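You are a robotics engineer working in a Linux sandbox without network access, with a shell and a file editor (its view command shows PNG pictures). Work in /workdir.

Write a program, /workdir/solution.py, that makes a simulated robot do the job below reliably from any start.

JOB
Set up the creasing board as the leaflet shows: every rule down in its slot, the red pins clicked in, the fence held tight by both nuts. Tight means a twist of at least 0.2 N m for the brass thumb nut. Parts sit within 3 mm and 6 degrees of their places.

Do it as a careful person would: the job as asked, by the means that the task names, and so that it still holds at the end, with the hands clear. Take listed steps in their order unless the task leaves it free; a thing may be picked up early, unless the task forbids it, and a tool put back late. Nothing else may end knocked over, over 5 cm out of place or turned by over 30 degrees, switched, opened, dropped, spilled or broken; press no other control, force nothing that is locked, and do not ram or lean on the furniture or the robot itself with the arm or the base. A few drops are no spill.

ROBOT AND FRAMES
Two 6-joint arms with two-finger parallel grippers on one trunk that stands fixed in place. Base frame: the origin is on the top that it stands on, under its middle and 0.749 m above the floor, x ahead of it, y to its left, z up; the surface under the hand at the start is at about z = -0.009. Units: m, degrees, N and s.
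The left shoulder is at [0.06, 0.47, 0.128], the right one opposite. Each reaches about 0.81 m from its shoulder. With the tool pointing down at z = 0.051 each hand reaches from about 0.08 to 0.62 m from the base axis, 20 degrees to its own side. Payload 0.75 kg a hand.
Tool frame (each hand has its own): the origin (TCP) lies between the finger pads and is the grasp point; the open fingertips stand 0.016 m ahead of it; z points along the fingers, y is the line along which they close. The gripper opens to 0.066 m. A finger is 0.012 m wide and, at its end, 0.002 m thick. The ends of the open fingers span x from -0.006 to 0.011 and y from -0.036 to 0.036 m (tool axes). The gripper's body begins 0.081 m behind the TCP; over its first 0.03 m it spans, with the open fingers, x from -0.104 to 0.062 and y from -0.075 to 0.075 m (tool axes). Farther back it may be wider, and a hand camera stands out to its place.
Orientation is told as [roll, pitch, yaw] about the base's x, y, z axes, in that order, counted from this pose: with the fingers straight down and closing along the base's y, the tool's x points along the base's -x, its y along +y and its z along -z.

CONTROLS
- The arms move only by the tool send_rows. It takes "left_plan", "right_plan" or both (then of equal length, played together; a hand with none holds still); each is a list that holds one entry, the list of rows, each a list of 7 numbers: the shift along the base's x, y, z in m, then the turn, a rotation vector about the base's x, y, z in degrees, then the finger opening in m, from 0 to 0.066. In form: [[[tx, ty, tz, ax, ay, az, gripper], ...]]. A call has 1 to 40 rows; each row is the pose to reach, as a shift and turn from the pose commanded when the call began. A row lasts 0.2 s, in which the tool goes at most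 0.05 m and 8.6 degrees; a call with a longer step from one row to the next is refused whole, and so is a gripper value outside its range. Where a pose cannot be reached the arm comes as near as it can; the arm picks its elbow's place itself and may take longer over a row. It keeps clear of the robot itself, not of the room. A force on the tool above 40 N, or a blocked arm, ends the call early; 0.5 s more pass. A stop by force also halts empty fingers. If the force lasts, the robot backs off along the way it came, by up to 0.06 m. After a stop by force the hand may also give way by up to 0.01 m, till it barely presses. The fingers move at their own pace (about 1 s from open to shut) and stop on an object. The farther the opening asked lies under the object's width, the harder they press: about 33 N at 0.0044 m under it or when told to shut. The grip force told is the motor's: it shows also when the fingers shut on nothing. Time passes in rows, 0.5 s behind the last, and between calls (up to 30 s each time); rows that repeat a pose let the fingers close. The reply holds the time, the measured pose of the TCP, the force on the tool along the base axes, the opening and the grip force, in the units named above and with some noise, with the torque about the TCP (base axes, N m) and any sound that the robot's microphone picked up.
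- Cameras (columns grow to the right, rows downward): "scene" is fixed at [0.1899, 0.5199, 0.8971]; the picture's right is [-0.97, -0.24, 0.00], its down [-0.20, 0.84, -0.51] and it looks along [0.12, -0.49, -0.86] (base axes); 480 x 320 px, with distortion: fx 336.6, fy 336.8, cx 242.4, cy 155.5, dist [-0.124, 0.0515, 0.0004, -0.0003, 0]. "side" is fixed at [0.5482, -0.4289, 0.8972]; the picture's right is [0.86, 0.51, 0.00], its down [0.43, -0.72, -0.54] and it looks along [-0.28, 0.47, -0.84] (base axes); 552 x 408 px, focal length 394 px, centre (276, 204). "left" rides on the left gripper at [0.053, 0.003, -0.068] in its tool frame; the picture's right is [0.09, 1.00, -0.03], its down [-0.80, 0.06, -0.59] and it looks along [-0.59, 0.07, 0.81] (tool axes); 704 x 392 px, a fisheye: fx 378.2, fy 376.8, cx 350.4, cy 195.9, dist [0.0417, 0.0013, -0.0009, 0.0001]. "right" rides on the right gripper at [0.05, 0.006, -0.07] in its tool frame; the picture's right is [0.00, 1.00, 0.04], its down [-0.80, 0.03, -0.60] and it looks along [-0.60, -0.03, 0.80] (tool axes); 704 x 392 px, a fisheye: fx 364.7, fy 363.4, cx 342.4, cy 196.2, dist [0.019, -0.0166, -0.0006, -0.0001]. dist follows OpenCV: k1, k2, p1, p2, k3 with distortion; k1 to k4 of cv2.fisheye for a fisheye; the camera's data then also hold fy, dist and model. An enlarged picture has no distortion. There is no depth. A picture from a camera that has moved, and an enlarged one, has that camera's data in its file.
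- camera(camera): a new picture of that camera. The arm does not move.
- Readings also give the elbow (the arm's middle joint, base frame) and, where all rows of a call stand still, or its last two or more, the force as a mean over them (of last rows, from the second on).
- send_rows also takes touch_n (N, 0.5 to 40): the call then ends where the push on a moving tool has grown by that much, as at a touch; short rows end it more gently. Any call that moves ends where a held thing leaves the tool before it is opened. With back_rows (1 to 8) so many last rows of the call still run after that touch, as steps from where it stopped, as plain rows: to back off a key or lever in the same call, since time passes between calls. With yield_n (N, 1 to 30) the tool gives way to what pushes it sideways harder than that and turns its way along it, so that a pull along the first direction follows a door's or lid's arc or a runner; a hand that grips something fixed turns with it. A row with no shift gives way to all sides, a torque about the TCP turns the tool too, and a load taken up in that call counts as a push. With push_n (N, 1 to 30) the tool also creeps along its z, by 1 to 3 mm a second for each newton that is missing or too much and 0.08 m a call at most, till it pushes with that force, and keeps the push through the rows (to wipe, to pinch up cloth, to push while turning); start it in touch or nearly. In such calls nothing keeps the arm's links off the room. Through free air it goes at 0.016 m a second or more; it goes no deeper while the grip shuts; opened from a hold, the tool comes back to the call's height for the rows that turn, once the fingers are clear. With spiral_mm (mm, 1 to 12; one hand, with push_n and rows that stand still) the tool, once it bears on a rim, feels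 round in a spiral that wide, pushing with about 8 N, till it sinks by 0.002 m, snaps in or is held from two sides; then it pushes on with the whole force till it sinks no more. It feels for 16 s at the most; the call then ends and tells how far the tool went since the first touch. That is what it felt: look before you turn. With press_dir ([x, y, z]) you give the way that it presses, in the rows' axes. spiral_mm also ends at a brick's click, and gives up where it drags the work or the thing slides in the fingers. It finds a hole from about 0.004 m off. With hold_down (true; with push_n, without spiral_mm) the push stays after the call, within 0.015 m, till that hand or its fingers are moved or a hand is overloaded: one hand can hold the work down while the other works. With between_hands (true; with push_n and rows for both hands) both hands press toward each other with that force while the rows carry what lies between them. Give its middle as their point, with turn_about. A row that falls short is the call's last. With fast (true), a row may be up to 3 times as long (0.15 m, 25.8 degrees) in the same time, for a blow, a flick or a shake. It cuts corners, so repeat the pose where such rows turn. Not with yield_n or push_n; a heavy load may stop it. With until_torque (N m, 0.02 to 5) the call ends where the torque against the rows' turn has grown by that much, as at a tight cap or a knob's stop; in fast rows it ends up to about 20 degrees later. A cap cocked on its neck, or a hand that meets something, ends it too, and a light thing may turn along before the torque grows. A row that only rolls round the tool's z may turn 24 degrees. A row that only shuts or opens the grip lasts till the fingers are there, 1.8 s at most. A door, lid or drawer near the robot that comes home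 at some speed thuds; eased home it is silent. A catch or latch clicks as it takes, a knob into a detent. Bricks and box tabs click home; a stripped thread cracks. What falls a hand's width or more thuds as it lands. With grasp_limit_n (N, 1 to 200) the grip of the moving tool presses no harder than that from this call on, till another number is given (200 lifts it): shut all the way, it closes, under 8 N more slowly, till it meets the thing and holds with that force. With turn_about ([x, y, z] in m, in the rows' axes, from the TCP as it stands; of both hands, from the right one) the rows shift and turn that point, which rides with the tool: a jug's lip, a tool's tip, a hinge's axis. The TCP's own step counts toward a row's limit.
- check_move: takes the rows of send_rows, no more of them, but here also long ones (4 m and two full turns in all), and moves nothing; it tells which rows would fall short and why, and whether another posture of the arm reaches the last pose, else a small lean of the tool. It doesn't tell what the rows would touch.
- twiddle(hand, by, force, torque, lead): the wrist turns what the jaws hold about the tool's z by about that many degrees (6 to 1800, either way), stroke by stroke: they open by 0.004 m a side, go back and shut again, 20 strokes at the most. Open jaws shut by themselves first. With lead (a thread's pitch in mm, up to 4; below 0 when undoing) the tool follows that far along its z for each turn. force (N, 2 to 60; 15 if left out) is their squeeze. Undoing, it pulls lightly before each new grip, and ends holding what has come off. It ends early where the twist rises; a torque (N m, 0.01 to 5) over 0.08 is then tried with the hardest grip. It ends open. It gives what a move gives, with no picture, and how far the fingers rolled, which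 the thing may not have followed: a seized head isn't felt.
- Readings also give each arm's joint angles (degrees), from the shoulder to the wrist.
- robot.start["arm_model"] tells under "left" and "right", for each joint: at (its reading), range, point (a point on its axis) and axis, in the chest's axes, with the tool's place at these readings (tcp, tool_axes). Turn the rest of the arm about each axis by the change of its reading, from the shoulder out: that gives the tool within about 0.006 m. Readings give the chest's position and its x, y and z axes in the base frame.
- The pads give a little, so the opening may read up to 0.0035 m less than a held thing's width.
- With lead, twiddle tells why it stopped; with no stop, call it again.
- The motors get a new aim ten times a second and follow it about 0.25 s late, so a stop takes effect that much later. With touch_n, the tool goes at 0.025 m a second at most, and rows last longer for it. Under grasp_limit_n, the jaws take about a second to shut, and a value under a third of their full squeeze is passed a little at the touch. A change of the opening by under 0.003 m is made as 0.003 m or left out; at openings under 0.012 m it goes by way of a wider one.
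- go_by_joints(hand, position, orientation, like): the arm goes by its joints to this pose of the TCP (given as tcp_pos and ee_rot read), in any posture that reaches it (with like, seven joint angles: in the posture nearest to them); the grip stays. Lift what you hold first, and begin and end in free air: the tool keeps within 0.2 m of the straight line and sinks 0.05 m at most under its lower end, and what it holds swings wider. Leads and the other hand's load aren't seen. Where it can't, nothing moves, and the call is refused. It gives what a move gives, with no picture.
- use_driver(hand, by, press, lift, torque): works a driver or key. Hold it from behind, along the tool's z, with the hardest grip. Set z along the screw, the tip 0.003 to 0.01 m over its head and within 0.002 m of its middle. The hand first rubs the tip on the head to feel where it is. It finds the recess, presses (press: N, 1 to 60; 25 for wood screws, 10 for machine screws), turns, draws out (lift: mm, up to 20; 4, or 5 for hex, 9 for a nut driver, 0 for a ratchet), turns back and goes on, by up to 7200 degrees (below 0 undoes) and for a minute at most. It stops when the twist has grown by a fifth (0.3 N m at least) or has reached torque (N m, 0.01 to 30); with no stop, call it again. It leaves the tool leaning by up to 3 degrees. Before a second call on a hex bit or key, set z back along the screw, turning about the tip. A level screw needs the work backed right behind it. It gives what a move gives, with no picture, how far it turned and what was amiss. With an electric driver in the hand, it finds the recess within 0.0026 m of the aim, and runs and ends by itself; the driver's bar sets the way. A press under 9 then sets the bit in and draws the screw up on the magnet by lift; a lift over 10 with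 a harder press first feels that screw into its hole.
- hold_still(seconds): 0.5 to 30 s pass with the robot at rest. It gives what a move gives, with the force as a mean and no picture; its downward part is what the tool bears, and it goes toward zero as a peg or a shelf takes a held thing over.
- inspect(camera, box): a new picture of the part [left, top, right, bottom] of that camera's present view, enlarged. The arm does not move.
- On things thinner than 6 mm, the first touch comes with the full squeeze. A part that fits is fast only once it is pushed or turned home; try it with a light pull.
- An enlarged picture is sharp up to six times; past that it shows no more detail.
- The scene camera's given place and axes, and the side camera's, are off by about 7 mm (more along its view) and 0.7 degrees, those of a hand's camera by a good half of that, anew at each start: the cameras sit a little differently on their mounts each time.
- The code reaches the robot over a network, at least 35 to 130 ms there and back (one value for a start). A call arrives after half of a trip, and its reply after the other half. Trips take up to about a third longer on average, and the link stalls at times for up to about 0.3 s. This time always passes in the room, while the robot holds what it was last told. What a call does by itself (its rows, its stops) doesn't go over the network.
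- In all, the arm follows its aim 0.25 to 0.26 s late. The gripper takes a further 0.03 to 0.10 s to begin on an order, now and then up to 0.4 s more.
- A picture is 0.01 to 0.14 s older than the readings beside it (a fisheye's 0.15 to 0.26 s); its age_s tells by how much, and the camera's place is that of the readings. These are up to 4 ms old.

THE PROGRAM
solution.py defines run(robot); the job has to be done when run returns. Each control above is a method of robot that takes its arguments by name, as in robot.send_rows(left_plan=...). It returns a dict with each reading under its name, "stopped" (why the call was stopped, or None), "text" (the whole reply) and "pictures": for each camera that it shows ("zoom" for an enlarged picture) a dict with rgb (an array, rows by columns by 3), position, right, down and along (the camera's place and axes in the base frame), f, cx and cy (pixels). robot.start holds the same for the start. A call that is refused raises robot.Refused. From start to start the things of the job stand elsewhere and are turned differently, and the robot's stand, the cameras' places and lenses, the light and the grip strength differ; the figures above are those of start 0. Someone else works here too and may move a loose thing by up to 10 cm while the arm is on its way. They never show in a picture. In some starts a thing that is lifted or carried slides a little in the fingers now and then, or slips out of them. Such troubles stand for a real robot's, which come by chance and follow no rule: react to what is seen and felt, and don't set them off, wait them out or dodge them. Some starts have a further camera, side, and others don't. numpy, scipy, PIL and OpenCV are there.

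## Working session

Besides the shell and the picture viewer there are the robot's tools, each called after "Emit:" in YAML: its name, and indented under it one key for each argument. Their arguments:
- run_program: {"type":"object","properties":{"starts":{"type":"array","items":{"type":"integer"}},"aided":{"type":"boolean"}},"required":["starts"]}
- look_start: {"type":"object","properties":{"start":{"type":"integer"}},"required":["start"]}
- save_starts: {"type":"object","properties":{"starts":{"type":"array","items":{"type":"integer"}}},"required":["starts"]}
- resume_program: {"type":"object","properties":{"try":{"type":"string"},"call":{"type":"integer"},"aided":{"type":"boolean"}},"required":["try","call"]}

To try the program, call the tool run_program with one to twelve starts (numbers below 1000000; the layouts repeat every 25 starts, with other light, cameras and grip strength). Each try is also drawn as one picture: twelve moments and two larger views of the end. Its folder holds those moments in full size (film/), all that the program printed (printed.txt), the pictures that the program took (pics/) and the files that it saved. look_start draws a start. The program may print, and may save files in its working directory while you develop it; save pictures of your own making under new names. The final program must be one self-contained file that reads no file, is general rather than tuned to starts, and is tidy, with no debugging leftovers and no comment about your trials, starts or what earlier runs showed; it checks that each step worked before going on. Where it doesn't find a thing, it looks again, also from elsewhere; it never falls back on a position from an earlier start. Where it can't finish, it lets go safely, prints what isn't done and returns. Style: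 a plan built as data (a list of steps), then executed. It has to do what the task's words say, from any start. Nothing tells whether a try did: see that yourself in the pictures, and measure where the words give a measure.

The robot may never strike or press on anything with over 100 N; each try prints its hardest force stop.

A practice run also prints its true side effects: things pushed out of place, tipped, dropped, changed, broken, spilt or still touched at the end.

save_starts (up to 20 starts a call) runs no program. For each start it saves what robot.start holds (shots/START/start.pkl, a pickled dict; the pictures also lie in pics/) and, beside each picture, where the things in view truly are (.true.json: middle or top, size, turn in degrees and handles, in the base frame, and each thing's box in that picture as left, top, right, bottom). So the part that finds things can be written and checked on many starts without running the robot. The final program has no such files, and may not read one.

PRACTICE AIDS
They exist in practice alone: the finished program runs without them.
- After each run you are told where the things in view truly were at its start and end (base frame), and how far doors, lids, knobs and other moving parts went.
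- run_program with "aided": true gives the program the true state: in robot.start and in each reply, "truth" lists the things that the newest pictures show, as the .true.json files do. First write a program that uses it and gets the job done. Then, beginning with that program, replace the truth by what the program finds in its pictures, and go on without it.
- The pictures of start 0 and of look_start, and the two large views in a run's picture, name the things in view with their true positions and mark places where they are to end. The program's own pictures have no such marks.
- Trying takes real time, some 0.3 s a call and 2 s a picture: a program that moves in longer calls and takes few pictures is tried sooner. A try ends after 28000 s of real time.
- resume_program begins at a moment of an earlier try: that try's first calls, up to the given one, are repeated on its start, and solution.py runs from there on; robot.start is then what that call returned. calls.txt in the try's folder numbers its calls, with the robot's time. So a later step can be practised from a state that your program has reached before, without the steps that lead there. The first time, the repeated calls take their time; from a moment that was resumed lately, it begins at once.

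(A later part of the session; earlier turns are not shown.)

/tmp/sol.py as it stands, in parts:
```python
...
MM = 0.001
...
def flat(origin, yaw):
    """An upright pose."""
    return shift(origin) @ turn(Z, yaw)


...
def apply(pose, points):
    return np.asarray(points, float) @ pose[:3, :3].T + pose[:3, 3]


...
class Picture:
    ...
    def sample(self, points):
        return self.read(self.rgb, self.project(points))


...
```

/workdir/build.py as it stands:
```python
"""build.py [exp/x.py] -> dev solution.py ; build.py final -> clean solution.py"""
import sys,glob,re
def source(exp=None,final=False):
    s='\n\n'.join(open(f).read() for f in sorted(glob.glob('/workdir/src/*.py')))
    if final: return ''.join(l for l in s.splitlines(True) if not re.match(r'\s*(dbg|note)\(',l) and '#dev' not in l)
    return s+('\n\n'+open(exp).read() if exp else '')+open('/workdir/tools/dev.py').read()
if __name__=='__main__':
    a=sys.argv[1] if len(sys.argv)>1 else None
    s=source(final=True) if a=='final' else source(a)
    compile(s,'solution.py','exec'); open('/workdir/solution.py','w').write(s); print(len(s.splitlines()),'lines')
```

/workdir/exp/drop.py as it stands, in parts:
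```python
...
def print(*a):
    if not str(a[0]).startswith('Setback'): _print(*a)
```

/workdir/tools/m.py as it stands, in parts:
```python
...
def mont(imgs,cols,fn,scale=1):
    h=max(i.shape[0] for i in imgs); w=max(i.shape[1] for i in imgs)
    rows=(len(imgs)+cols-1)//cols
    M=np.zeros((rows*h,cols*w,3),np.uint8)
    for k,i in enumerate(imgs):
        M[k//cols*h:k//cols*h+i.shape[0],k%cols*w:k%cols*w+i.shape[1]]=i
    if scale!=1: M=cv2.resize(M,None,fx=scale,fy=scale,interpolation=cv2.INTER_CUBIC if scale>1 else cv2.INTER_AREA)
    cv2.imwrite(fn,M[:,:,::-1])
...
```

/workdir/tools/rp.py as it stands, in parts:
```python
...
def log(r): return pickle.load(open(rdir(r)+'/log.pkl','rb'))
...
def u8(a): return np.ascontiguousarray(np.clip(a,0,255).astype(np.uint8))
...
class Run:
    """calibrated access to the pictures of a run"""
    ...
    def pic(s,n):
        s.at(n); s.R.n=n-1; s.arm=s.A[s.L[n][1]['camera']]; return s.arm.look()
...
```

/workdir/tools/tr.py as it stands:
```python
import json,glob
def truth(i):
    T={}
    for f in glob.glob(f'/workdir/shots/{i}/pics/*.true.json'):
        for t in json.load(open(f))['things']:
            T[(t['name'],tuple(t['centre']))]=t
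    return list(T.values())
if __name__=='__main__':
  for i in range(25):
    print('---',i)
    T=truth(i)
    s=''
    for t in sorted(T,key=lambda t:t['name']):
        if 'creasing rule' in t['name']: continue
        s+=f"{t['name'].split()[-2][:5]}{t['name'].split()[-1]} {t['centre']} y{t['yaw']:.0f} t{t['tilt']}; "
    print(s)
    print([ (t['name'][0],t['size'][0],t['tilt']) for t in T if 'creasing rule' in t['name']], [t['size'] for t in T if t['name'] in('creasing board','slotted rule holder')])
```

```bash
cd /workdir; ls runs | tail -30; ls exp tools
```

```text
028_start21
028_start6
030_start13
031_start13
032_start13
033_start13
034_start14
035_start103
035_start104
035_start105
035_start107
035_start108
035_start109
035_start111
035_start112
035_start116
035_start117
035_start118
035_start120
036_start117
037_start200
037_start201
037_start202
037_start206
037_start210
037_start214
037_start219
037_start222
037_start223
037_start224
exp:
base.py
cal.py
close.py
desc.py
drop.py
flat.py
fn.py
nut.py
pfn.py
rule.py
survey.py
tight.py
wig.py
zoom.py

tools:
_a.py
_b.py
_c.py
_d.py
_e.py
_f.py
_h.py
_t.py
_t2.py
_t3.py
_t4.py
aims.py
am.py
base.py
bfit.py
cam.py
dev.py
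ed.py
fin.py
jj.py
m.py
offline.py
resume.py
rp.py
show.py
shw.py
tr.py
tru.py
```

```bash
cd /workdir && grep -v "creep\|track" runs/037_start223/dbg.txt | head -90; cat tools/_c.py; cat tools/_b.py
```

```text
   4 find_board [(326, 1.0), (255, 0.84)] [319.44 167.36  24.22] -92.20 0.59
   8 stiction left [0.08 0.67 0.54 0.21 0.04 0.11]
  10 view left 166 0.83 [-4.76  3.88 -4.32 -1.   -0.65 -0.56]
  10 find_board [(166, 0.83), (131, 0.66)] [326.98 174.78  20.39] -92.60 1.20
  12 view left 274 0.99 [-4.4   1.78 -2.67 -0.27 -0.35 -0.06]
  14 view left 171 0.99 [ 0.84 -1.08  0.96 -0.06 -0.04 -0.03]
  16 view left 233 1.00 [ 0.02 -0.3  -0.3  -0.05  0.02 -0.06]
  18 view left 238 1.00 [ 0.31 -0.04 -0.04 -0.05 -0.04 -0.02]
  20 view left 204 0.94 [-0.19 -0.01 -0.01  0.09  0.03  0.01]
  22 view left 207 0.96 [ 0.06 -0.05  0.39  0.07 -0.02 -0.03]
  24 view left 262 0.98 [ 0.09 -0.27  0.07  0.08 -0.03 -0.  ]
  26 view left 206 0.94 [-0.01  0.15 -0.03  0.06 -0.   -0.01]
  28 fingers left 94 0.98 [-0.16  0.06  1.15  0.26  0.04  0.2 ]
  28 worst 2.73
  30 fingers left 89 0.98 [ 0.09  0.01 -0.27  0.21  0.03 -0.06]
  30 worst 3.33
  30 errors [-0.03 -0.    0.05 -0.   -0.25 -0.  ] [-0.    0.35 -0.12  0.46 -0.39  1.29] [0.15 2.87 8.29 0.23 0.23 0.09] [331.47 167.57  18.79 -93.32]
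  34 find_board [(66, 0.99), (64, 0.7)] [341.41 175.64  36.85] -93.56 7.14
  36 find_board [(170, 0.85), (105, 0.5)] [338.2  181.37  26.86] -95.36 2.05
  38 find_board [(77, 0.88), (56, 0.64)] [340.14 180.07  23.11] -95.29 2.28
  40 find_board [(0, 0.0), (0, 0.0)] [582.   4.  18.] 24.00 0.00
  40 TROUBLE the right camera does not find the board
  49 find_board [(347, 0.99), (265, 0.79)] [331.7  167.57  18.66] -93.32 0.02
  53 stiction left [0.14 0.76 0.24 0.14 0.3  0.16]
  55 view left 174 0.84 [-4.84  3.31 -3.43 -1.12 -1.02 -0.83]
  55 find_board [(176, 0.85), (135, 0.67)] [326.82 174.6   21.02] -92.91 1.53
  57 view left 281 0.94 [-4.32  1.57 -2.52 -0.27 -0.36 -0.05]
  59 view left 226 0.97 [ 0.57 -1.7   0.71 -0.1  -0.   -0.03]
  61 view left 253 1.00 [ 0.41 -0.97 -0.11 -0.    0.   -0.03]
  63 view left 269 1.00 [-0.18 -0.06  0.22 -0.02 -0.06  0.03]
  65 view left 232 0.93 [ 0.32  0.12 -0.01  0.01 -0.01 -0.  ]
  67 view left 233 0.96 [-0.11 -0.03  0.2   0.06  0.   -0.02]
  69 view left 281 0.99 [-0.35 -0.06 -0.05  0.02 -0.   -0.01]
  71 view left 246 0.93 [ 0.43 -0.   -0.23  0.05 -0.    0.01]
  73 fingers left 93 0.97 [-0.18  0.    0.74  0.24 -0.01  0.2 ]
  73 worst 2.09
  75 fingers left 89 0.98 [ 0.1  -0.06 -0.33  0.17  0.01 -0.08]
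  75 worst 3.07
  75 errors [ 0.   -0.   -0.    0.16 -0.11 -0.  ] [-0.    0.16 -0.21  0.46 -0.31  1.28] [0.11 2.87 8.26 0.21 0.24 0.1 ] [331.66 167.57  19.   -93.31]
  79 find_board [(66, 0.99), (63, 0.68)] [341.55 175.75  36.44] -93.69 7.45
  81 find_board [(178, 0.84), (116, 0.53)] [338.33 180.84  26.93] -95.32 2.00
  83 find_board [(65, 0.84), (22, 0.18)] [340.46 180.05  23.2 ] -95.29 2.29
  85 find_board [(0, 0.0), (0, 0.0)] [585.   7.  18.] 24.00 0.00
  85 TROUBLE the right camera does not find the board
  94 find_board [(348, 1.0), (266, 0.79)] [331.63 167.82  19.21] -93.31 0.04
  98 stiction left [ 0.08  0.69  0.27  0.16  0.21 -0.01]
 100 view left 173 0.83 [-4.47  4.03 -4.03 -0.97 -0.7  -0.52]
 100 find_board [(173, 0.83), (137, 0.67)] [327.19 174.31  20.71] -92.61 1.20
 102 view left 287 0.94 [-4.51  1.39 -2.92 -0.33 -0.37 -0.05]
 104 view left 234 0.99 [ 0.71 -1.39  0.49 -0.16  0.03 -0.02]
 106 view left 257 1.00 [ 0.49 -0.28 -0.27 -0.01  0.   -0.01]
 108 view left 268 0.99 [-0.16  0.11 -0.06 -0.04 -0.03  0.01]
 110 view left 229 0.93 [ 0.28  0.15  0.06  0.03 -0.02 -0.01]
 112 view left 235 0.96 [-0.01  0.2   0.16  0.05 -0.01 -0.  ]
 114 view left 283 0.99 [ 0.15 -0.04 -0.04  0.03  0.03  0.  ]
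 116 view left 249 0.94 [-0.05 -0.07 -0.16  0.02  0.   -0.01]
 118 fingers left 94 0.98 [-0.07  0.11  1.01  0.28 -0.01  0.21]
 118 worst 2.60
 120 fingers left 89 0.98 [ 0.17  0.04 -0.28  0.2   0.05 -0.06]
 120 worst 3.17
 120 errors [-0.    0.    0.01  0.07 -0.16  0.  ] [ 0.    0.26 -0.07  0.48 -0.46  1.29] [0.17 2.85 8.26 0.23 0.24 0.09] [331.76 167.68  18.36 -93.32]
 124 find_board [(66, 0.99), (64, 0.7)] [341.74 175.74  35.69] -93.73 6.85
 126 find_board [(173, 0.81), (114, 0.52)] [338.53 180.86  26.85] -95.33 2.01
 128 find_board [(77, 0.86), (55, 0.62)] [340.21 180.01  23.14] -95.29 2.33
 130 find_board [(0, 0.0), (0, 0.0)] [582.   4.  18.] 24.00 0.00
 130 TROUBLE the right camera does not find the board
 139 find_board [(346, 0.99), (265, 0.79)] [331.86 167.75  18.71] -93.30 0.05
 143 stiction left [0.1  0.64 0.47 0.21 0.16 0.03]
 145 view left 171 0.82 [-4.57  2.71 -4.11 -1.16 -1.   -0.83]
 145 find_board [(172, 0.83), (132, 0.65)] [326.38 174.87  20.89] -92.89 1.54
 147 view left 284 0.94 [-4.14  1.46 -3.23 -0.26 -0.34 -0.06]
 149 view left 223 0.96 [ 0.73 -0.9   0.54 -0.05  0.04 -0.06]
 151 view left 257 1.00 [ 0.45  0.13 -0.47 -0.02  0.07 -0.02]
 153 view left 271 0.99 [-0.63 -0.13 -0.15 -0.02 -0.05  0.03]
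 155 view left 231 0.93 [ 0.19 -0.19 -0.15  0.02  0.04  0.  ]
 157 view left 242 0.98 [ 0.07  0.19  0.2   0.09  0.03 -0.03]
 159 view left 280 0.99 [-0.21 -0.17  0.    0.05  0.01 -0.01]
 161 view left 252 0.93 [-0.14 -0.04 -0.21  0.05 -0.   -0.  ]
 163 fingers left 93 0.97 [-0.17  0.09  1.17  0.26  0.02  0.21]
 163 worst 2.54
 165 fingers left 88 0.97 [ 0.09  0.02 -0.26  0.18  0.03 -0.07]
 165 worst 3.40
 165 errors [-0.    0.    0.    0.12 -0.15  0.  ] [ 0.    0.25 -0.17  0.46 -0.4   1.25] [0.15 2.87 8.29 0.22 0.24 0.1 ] [331.89 167.47  18.6  -93.28]
 169 find_board [(66, 0.99), (64, 0.69)] [342.19 176.44  35.05] -94.00 7.06
 171 find_board [(175, 0.83), (113, 0.52)] [338.1  181.14  26.6 ] -95.35 2.03
 173 find_board [(71, 0.85), (58, 0.66)] [340.38 180.24  23.12] -95.27 2.28
 175 find_board [(0, 0.0), (0, 0.0)] [588.   1.  18.] -156.00 0.00
 175 TROUBLE the right camera does not find the board
 184 find_board [(346, 0.99), (264, 0.79)] [331.68 167.45  18.54] -93.27 0.03
 188 stiction left [0.12 0.66 0.42 0.16 0.08 0.16]
from rp import *
import json
rows=[]
for d in sorted(glob.glob('/workdir/shots/*'),key=lambda s:int(s.split('/')[-1])):
    for cam in ('right','left'):
        if not os.path.exists(f'{d}/pics/000_{cam}.true.json'): continue
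        im=cv2.imread(f'{d}/pics/000_{cam}.png')[:,:,::-1].astype(np.float32); im=cv2.GaussianBlur(im,(0,0),0.7)
        T=json.load(open(f'{d}/pics/000_{cam}.true.json')); T=T if isinstance(T,list) else T['things']
        r,g,b=cv2.split(im); row=dict(start=d.split('/')[-1],cam=cam)
        m=(excess(g,r)>3)&(g>50)&(excess(b,g)<5)&(excess(g,b)<15)
        if m.mean()<0.05: continue
        row['bench']=np.median(im[m],0)
        for key,word,sh,q in (('nut','thumb nut',brassiness,70),('pin','side pin',redness,80),('fence','fence',blueness,92),('board','creasing board',woodiness,60),('holder','holder',lambda r,g,b:excess(r,b),60)):
            for t in T:
                if word in t['name'] and 'box' in t:
                    l,tp,rr,bt=np.clip(t['box'],0,None); c=im[tp:bt,l:rr].reshape(-1,3)
                    if len(c)<60: continue
                    v=sh(*c.T); col=np.median(c[v>=np.percentile(v,q)],0)
                    if key not in row or sh(*col)>sh(*row[key]): row[key]=col
        rows.append(row)
pickle.dump(rows,open('/tmp/cols.pkl','wb'))
def st(name,v): v=np.array(v); print(f'{name:22s} n={len(v)}',np.percentile(v,[0,2,10,50,90,98,100]).round(1))
for mode in ('raw','green','both'):
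    print(mode)
    def bal(row):
        r,g,b=row['bench']; k=np.ones(3)
        if mode=='both': k[2]*=1+(excess(r,b)+4)/48; b=b*k[2]
        if mode!='raw': k[1]*=1+(BENCH_GREEN-excess(g,(r+b)/2))/48
        return k
    if mode=='raw': st('bench r-b',[excess(r['bench'][0],r['bench'][2]) for r in rows]); st('bench g',[excess(r['bench'][1],r['bench'][[0,2]].mean()) for r in rows])
    for sh,keys in ((brassiness,('nut','board','holder')),(redness,('pin','holder')),(blueness,('fence','bench')),(steeliness,('board',)),(greyness,('board',))):
        for k in keys: st(f'{sh.__name__} {k}',[sh(*(r[k]*bal(r))) for r in rows if k in r])
    for k in ('board','holder'):
        c=np.array([r[k]*bal(r)+5 for r in rows if k in r]); st(k+' r/b',100*c[:,0]/c[:,2]); st(k+' r/g',100*c[:,0]/c[:,1]); st(k+' g/b',100*c[:,1]/c[:,2])
from rp import *
out=[]
for d in sorted(sum((glob.glob(f'/workdir/runs/{r}_*') for r in sys.argv[1:]),[])):
    R=Run(d); Ns=[x for x in R.N if 'bevel' in x]; sign=None; rows=[]
    for x in Ns[::-1]:
        n=x['n']; P=x['pose']; T=[t for t in R.L[n][2].get('truth') or [] if 'creasing rule' in t['name']]+[t for t in R.L[n-1][2].get('truth') or [] if 'creasing rule' in t['name']]
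        t=min(T,key=lambda t:norm(t['centre']-P[:3,3]),default=None); meet=P[2,3]>0.09
        if meet: sign=np.sign((90-t['tilt'])*P[2,2]) if t and norm(t['centre']-P[:3,3])<0.02 else None
        if sign is None: print('nolabel',d[-3:],n); continue
        p=R.pic(n); Q=P@shift(x['x']*X)@(UPRIGHT if sign>0 else ON_HEAD)
        a, z = np.meshgrid(np.arange(-15, 15, 0.1), np.arange(-15, 15.01, 0.05), indexing="ij")
        rows.append(dict(tag=f'{d[-3:]}:{n}',meet=meet,im=p.sample(apply(Q,MM*np.dstack([a,0*a,z])))[0],eye=apply(inv(Q),p.eye)*1000,kind=x['kind']))
        if not meet: sign=None
    out+=rows[::-1]; log.cache_clear()
pickle.dump(out,open('/tmp/bevel.pkl','wb')); print(len(out))
ims=[cv2.putText(u8(np.hstack([o['im'][::3,20:120],o['im'][::3,-120:-20]])*(140/np.median(o['im'][:,150:450]))),o['tag'],(60,95),0,0.45,(255,255,0),1) for o in out]
mont([cv2.copyMakeBorder(i,2,2,4,4,0) for i in ims],8,'/workdir/v/a.png',1.1)
```

```bash
cd /workdir/tools && cat > _g.py <<'E'
from rp import *
from tr import truth
L=log('037_start214')
B=flat([0.588,-0.824,0],-101)
best=[]
seen=None
for n,(name,k,r) in enumerate(L):
    for t in r.get('truth') or []:
        if 'sampler' in t['name']:
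            c=(tuple(np.round(t['centre'],3)),t['yaw'],t['tilt'])
            if c!=seen: print(n,t); seen=c
    if 'right_tcp_pos' in r:
        for key in ('right_tcp_pos','right_elbow'):
            q=apply(inv(B),r[key]); d=norm((abs(q[:2])-[0.21,0.097]).clip(0)); best.append((d,n,key,r[key],r['right_ee_rot']))
for b in sorted(best)[:12]: print(b)
import collections
E=collections.defaultdict(list)
for i in range(25):
    for t in truth(i): E[t['name']].append(t['centre'])
for k,v in E.items(): v=np.array(v)*1000; print(k,len(v),v.min(0),v.max(0))
E
python3 _g.py; cat ../runs/037_start214/printed.txt | tail -5; ls ../runs/037_start214
```

```text
878 {'name': 'cake sampler leaflet', 'centre': [0.588, -0.824, 0.126], 'size': [0.42, 0.193, 0.265], 'yaw': -101.0, 'tilt': 0, 'foot_top_z': [-0.007, 0.258]}
(np.float64(0.0), 878, 'right_tcp_pos', [0.5429, -0.6491, 0.118], [-1.3, 1.4, -20.7])
(np.float64(0.05393952366934504), 745, 'right_tcp_pos', [0.5596, -0.5496, 0.117], [-1.2, 1.7, -11.4])
(np.float64(0.06513903661674614), 747, 'right_tcp_pos', [0.4705, -0.5805, 0.117], [-1.5, 1.5, -13.6])
(np.float64(0.06960461784119251), 876, 'right_tcp_pos', [0.4583, -0.6181, 0.1125], [-1.3, 2.1, -21.0])
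(np.float64(0.07923680501616023), 1547, 'right_tcp_pos', [0.4821, -0.5385, 0.1054], [-2.3, 15.4, -92.2])
(np.float64(0.09670924621799143), 749, 'right_tcp_pos', [0.4833, -0.5163, 0.1132], [2.3, -31.8, 88.4])
(np.float64(0.10848588137069948), 1867, 'right_tcp_pos', [0.4574, -0.5214, 0.1055], [-1.1, 14.7, -120.5])
(np.float64(0.15472925848951963), 1549, 'right_tcp_pos', [0.3954, -0.5283, 0.1062], [-1.8, 15.3, -92.0])
(np.float64(0.16340867142232196), 751, 'right_tcp_pos', [0.3961, -0.5099, 0.115], [2.2, -31.6, 88.5])
(np.float64(0.1836067833645139), 1869, 'right_tcp_pos', [0.3683, -0.5179, 0.1082], [-1.1, 15.0, -120.7])
(np.float64(0.2674368623440573), 1657, 'right_tcp_pos', [0.4972, -0.3343, 0.2573], [-1.8, 6.8, -1.7])
(np.float64(0.26800498932342615), 1342, 'right_tcp_pos', [0.4974, -0.3337, 0.2561], [-2.0, 6.8, -1.2])
creasing board 23 [224. -14.  13.] [379. 167.  22.]
long creasing rule 46 [274. 283.   9.] [489. 464.  19.]
medium creasing rule 46 [204. 259.   9.] [444. 502.  19.]
short creasing rule 92 [169. 227.   9.] [428. 540.  19.]
blue fence bar 23 [ 167. -267.   -1.] [604. -25.   9.]
red side pin 46 [ 278. -332.   -3.] [523. -42.  19.]
brass thumb nut 46 [   5. -357.   -3.] [373. -58.   7.]
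slotted rule holder 18 [240. 287.  -2.] [429. 442.   8.]
pin holder 19 [ 310. -263.   -1.] [ 455. -100.   16.]
creasing board leaflet 3 [537.  48. 123.] [579.  90. 131.]
brown cocoa cake 2 [ 364. -447.   22.] [ 370. -445.   24.]
yellow cherry cake 4 [ 396. -477.   22.] [ 435. -414.   25.]
FAILED short rule
calls.txt
dbg.txt
film
film.png
log.pkl
notes.pkl
pics
printed.txt
solution.py
```

```bash
cd /workdir/tools && cat > _g.py <<'E'
from rp import *
out=[]
for d in sorted(sum((glob.glob(f'/workdir/runs/{r}_*') for r in ('028','035','037')),[])):
    try: R=Run(d)
    except Exception as e: print(d,e); continue
    Ns=[x for x in R.N if x.get('load')=='fence' and 'fit' in x]
    for x in Ns[:3] if '206' not in d else Ns:
        n=x['n']; P=x['fit']; p=R.pic(n)
        T=[t for t in (R.L[n][2].get('truth') or [])+(R.L[n-1][2].get('truth') or []) if 'fence' in t['name']]
        eye=apply(inv(P),p.eye)
        if eye[2]<0.05: continue
        ims=[];sn=[]
        for hx in (-60,60):
            a,b=np.meshgrid(np.arange(-8,8,0.1),np.arange(-8,8,0.1),indexing='ij')
            im,seen=p.sample(apply(P,MM*np.dstack([a+hx,b,0*a+9]))); ims.append(im); sn.append(seen)
        out.append(dict(tag=f"{d[-3:]}:{n} {T[0]['tilt'] if T else '?'}",ims=ims,seen=sn,eye=eye,run=d,n=n,P=P,sup=x['support']))
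    log.cache_clear()
pickle.dump(out,open('/tmp/fence.pkl','wb')); print(len(out))
ims=[cv2.putText(u8(np.hstack([im*(0.5+0.5*s[...,None]) for im,s in zip(o['ims'],o['seen'])])),o['tag'],(5,20),0,0.7,(255,255,0),2) for o in out]
mont([cv2.copyMakeBorder(i,2,2,4,4,0) for i in ims],8,'/workdir/v/a.png',0.6)
E
python3 _g.py
```

```text
74
```

View /workdir/v/a.png

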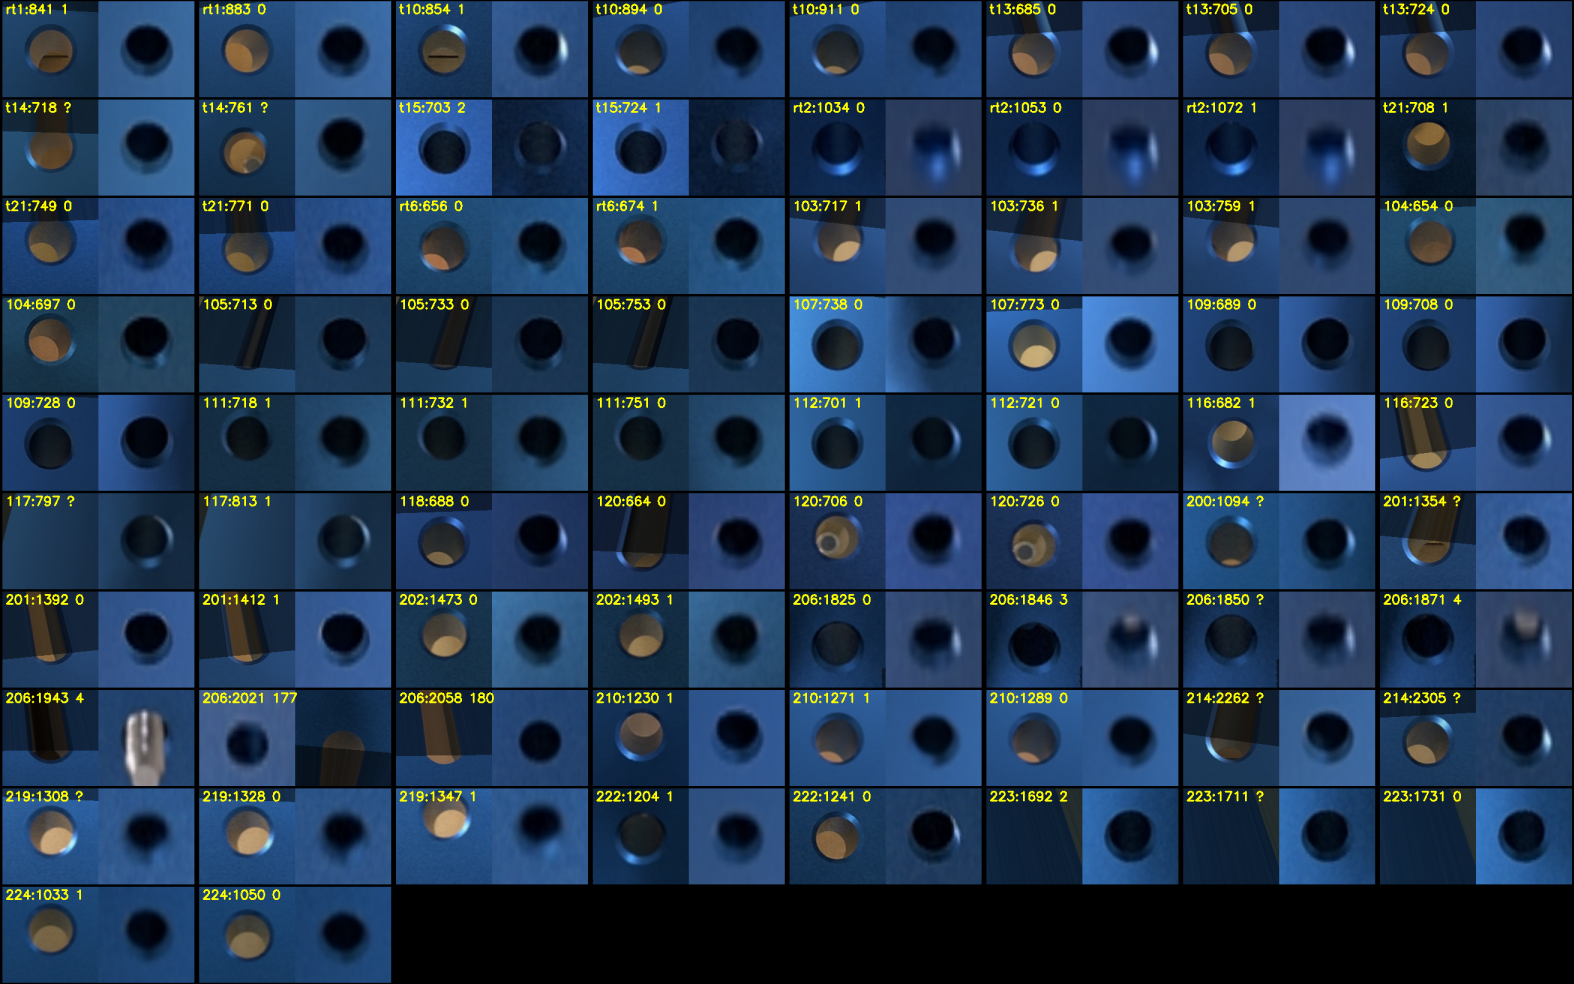

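```bash
cd /workdir && grep -h "stereo red" runs/03[57]_*/dbg.txt | sed 's/.*pin \[//; s/\].*tilt/ /' | awk '{m=($1>$2)?$1:$2; o=($1>$2)?$2:$1; printf "%.2f/%.2f(%d) ", m,o,$3}' | tr ' ' '\n' | sort | tr '\n' ' '; echo; grep -h "cpu" runs/035_*/dbg.txt | tr '\n' ' '; cd tools; python3 - <<'E'
import json,glob,collections
c=collections.Counter()
for f in glob.glob('/workdir/shots/*/pics/000_scene.true.json'):
    T=json.load(open(f)); T=T if isinstance(T,list) else T['things']
    for t in T: c[t['name'],t['tilt']]+=1
print(sorted(c.items()))
E
```

```text
1.09/0.79(86) 1.11/0.95(55) 1.11/0.96(55) 1.12/0.79(87) 1.21/0.68(89) 1.26/0.66(94) 1.37/1.01(89) 1.39/0.60(88) 1.41/0.59(89) 1.41/0.68(89) 1.44/0.99(89) 1.45/0.70(0) 1.46/0.53(88) 1.47/0.74(90) 1.47/1.04(89) 1.49/0.58(90) 1.49/0.79(90) 1.50/0.55(90) 1.50/0.68(89) 1.50/0.69(88) 1.51/0.60(89) 1.51/0.66(89) 1.51/0.74(90) 1.51/0.90(91) 1.51/0.96(89) 1.52/0.66(0) 1.53/0.79(90) 1.54/0.57(89) 1.54/0.62(4) 1.54/0.66(90) 1.55/0.60(90) 1.55/0.70(0) 1.55/0.96(90) 1.56/0.65(0) 1.56/0.75(89) 1.56/0.82(0) 1.56/0.85(90) 1.57/0.40(3) 1.57/0.45(0) 1.57/0.65(89) 1.57/0.69(90) 1.57/0.73(89) 1.58/0.31(1) 1.58/0.47(5) 1.58/0.60(90) 1.58/0.67(89) 1.58/0.75(5) 1.58/0.79(89) 1.59/0.53(3) 1.59/0.57(0) 1.59/0.61(3) 1.59/0.74(89) 1.59/0.85(92) 1.60/0.68(93) 1.61/0.55(88) 1.61/0.56(89) 1.61/0.60(0) 1.61/0.62(0) 1.61/0.71(2) 1.61/0.74(89) 1.62/0.56(89) 1.62/0.61(90) 1.62/0.65(0) 1.62/0.70(0) 1.62/0.73(2) 1.63/0.67(0) 1.63/0.76(89) 1.63/0.85(90) 1.63/0.99(89) 1.63/1.00(90) 1.64/0.66(0) 1.64/0.68(1) 1.64/0.86(0) 1.64/0.94(89) 1.65/0.44(2) 1.65/0.56(0) 1.65/0.56(90) 1.65/0.73(1) 1.65/0.76(90) 1.65/0.78(90) 1.65/0.80(1) 1.66/0.61(0) 1.66/0.64(0) 1.66/0.64(0) 1.66/0.66(0) 1.66/0.67(90) 1.66/0.69(0) 1.66/0.69(0) 1.66/0.74(0) 1.66/0.74(3) 1.66/0.77(1) 1.66/0.81(0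) 1.67/0.38(0) 1.67/0.58(0) 1.67/0.60(90) 1.67/0.66(89) 1.67/0.67(0) 1.67/0.72(90) 1.68/0.54(0) 1.68/0.59(2) 1.68/0.60(2) 1.68/0.64(0) 1.68/0.65(0) 1.69/0.50(2) 1.69/0.59(4) 1.69/0.59(89) 1.69/0.61(2) 1.69/0.62(0) 1.69/0.63(0) 1.69/0.88(89) 1.69/0.91(90) 1.70/0.60(89) 1.70/0.65(0) 1.70/0.66(90) 1.70/0.67(0) 1.70/0.79(88) 1.70/0.95(89) 1.71/0.37(3) 1.71/0.61(0) 1.71/0.75(90) 1.71/0.82(0) 1.72/0.42(0) 1.72/0.45(1) 1.72/0.47(4) 1.72/0.67(2) 1.72/0.73(0) 1.72/0.83(90) 1.72/0.85(1) 1.72/0.94(90) 1.73/0.43(6) 1.73/0.46(3) 1.73/0.46(89) 1.73/0.61(0) 1.73/0.61(88) 1.73/0.62(0) 1.73/0.63(0) 1.73/0.63(5) 1.73/0.82(0) 1.73/0.97(89) 1.74/0.35(4) 1.74/0.41(2) 1.74/0.64(90) 1.74/0.67(90) 1.74/0.73(90) 1.74/0.82(90) 1.75/0.66(0) 1.75/0.85(89) 1.76/0.66(0) 1.76/0.67(0) 1.76/0.73(0) 1.77/0.59(90) 1.77/0.70(1) 1.77/0.82(4) 1.78/0.64(0) 1.78/0.73(4) 1.78/0.81(0) 1.79/0.72(1) 1.79/0.73(0) 1.80/0.43(2) 1.81/0.64(90) 1.81/0.71(0) 1.81/0.73(90) 1.82/0.68(0) 1.83/0.70(0) 1.86/0.50(4) 
1447 cpu 58.92 1350 cpu 53.98 1399 cpu 51.26 1513 cpu 60.57  334 cpu 32.65 1526 cpu 55.27 1462 cpu 56.08 1417 cpu 53.44 1415 cpu 57.88 1416 cpu 56.52 1363 cpu 55.66 1422 cpu 55.16 [(('blue fence bar', 0), 87), (('brass thumb nut', 0), 174), (('brown cocoa cake', 0), 12), (('creasing board', 0), 87), (('creasing board leaflet', 0), 12), (('long creasing rule', 4), 174), (('medium creasing rule', 0), 8), (('medium creasing rule', 4), 166), (('pin holder', 0), 55), (('pin holder', 90), 2), (('pin holder', 180), 16), (('pink layer cake', 0), 4), (('red side pin', 0), 8), (('red side pin', 90), 166), (('short creasing rule', 0), 14), (('short creasing rule', 2), 4), (('short creasing rule', 4), 330), (('slotted rule holder', 0), 63), (('yellow cherry cake', 0), 10)]
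```

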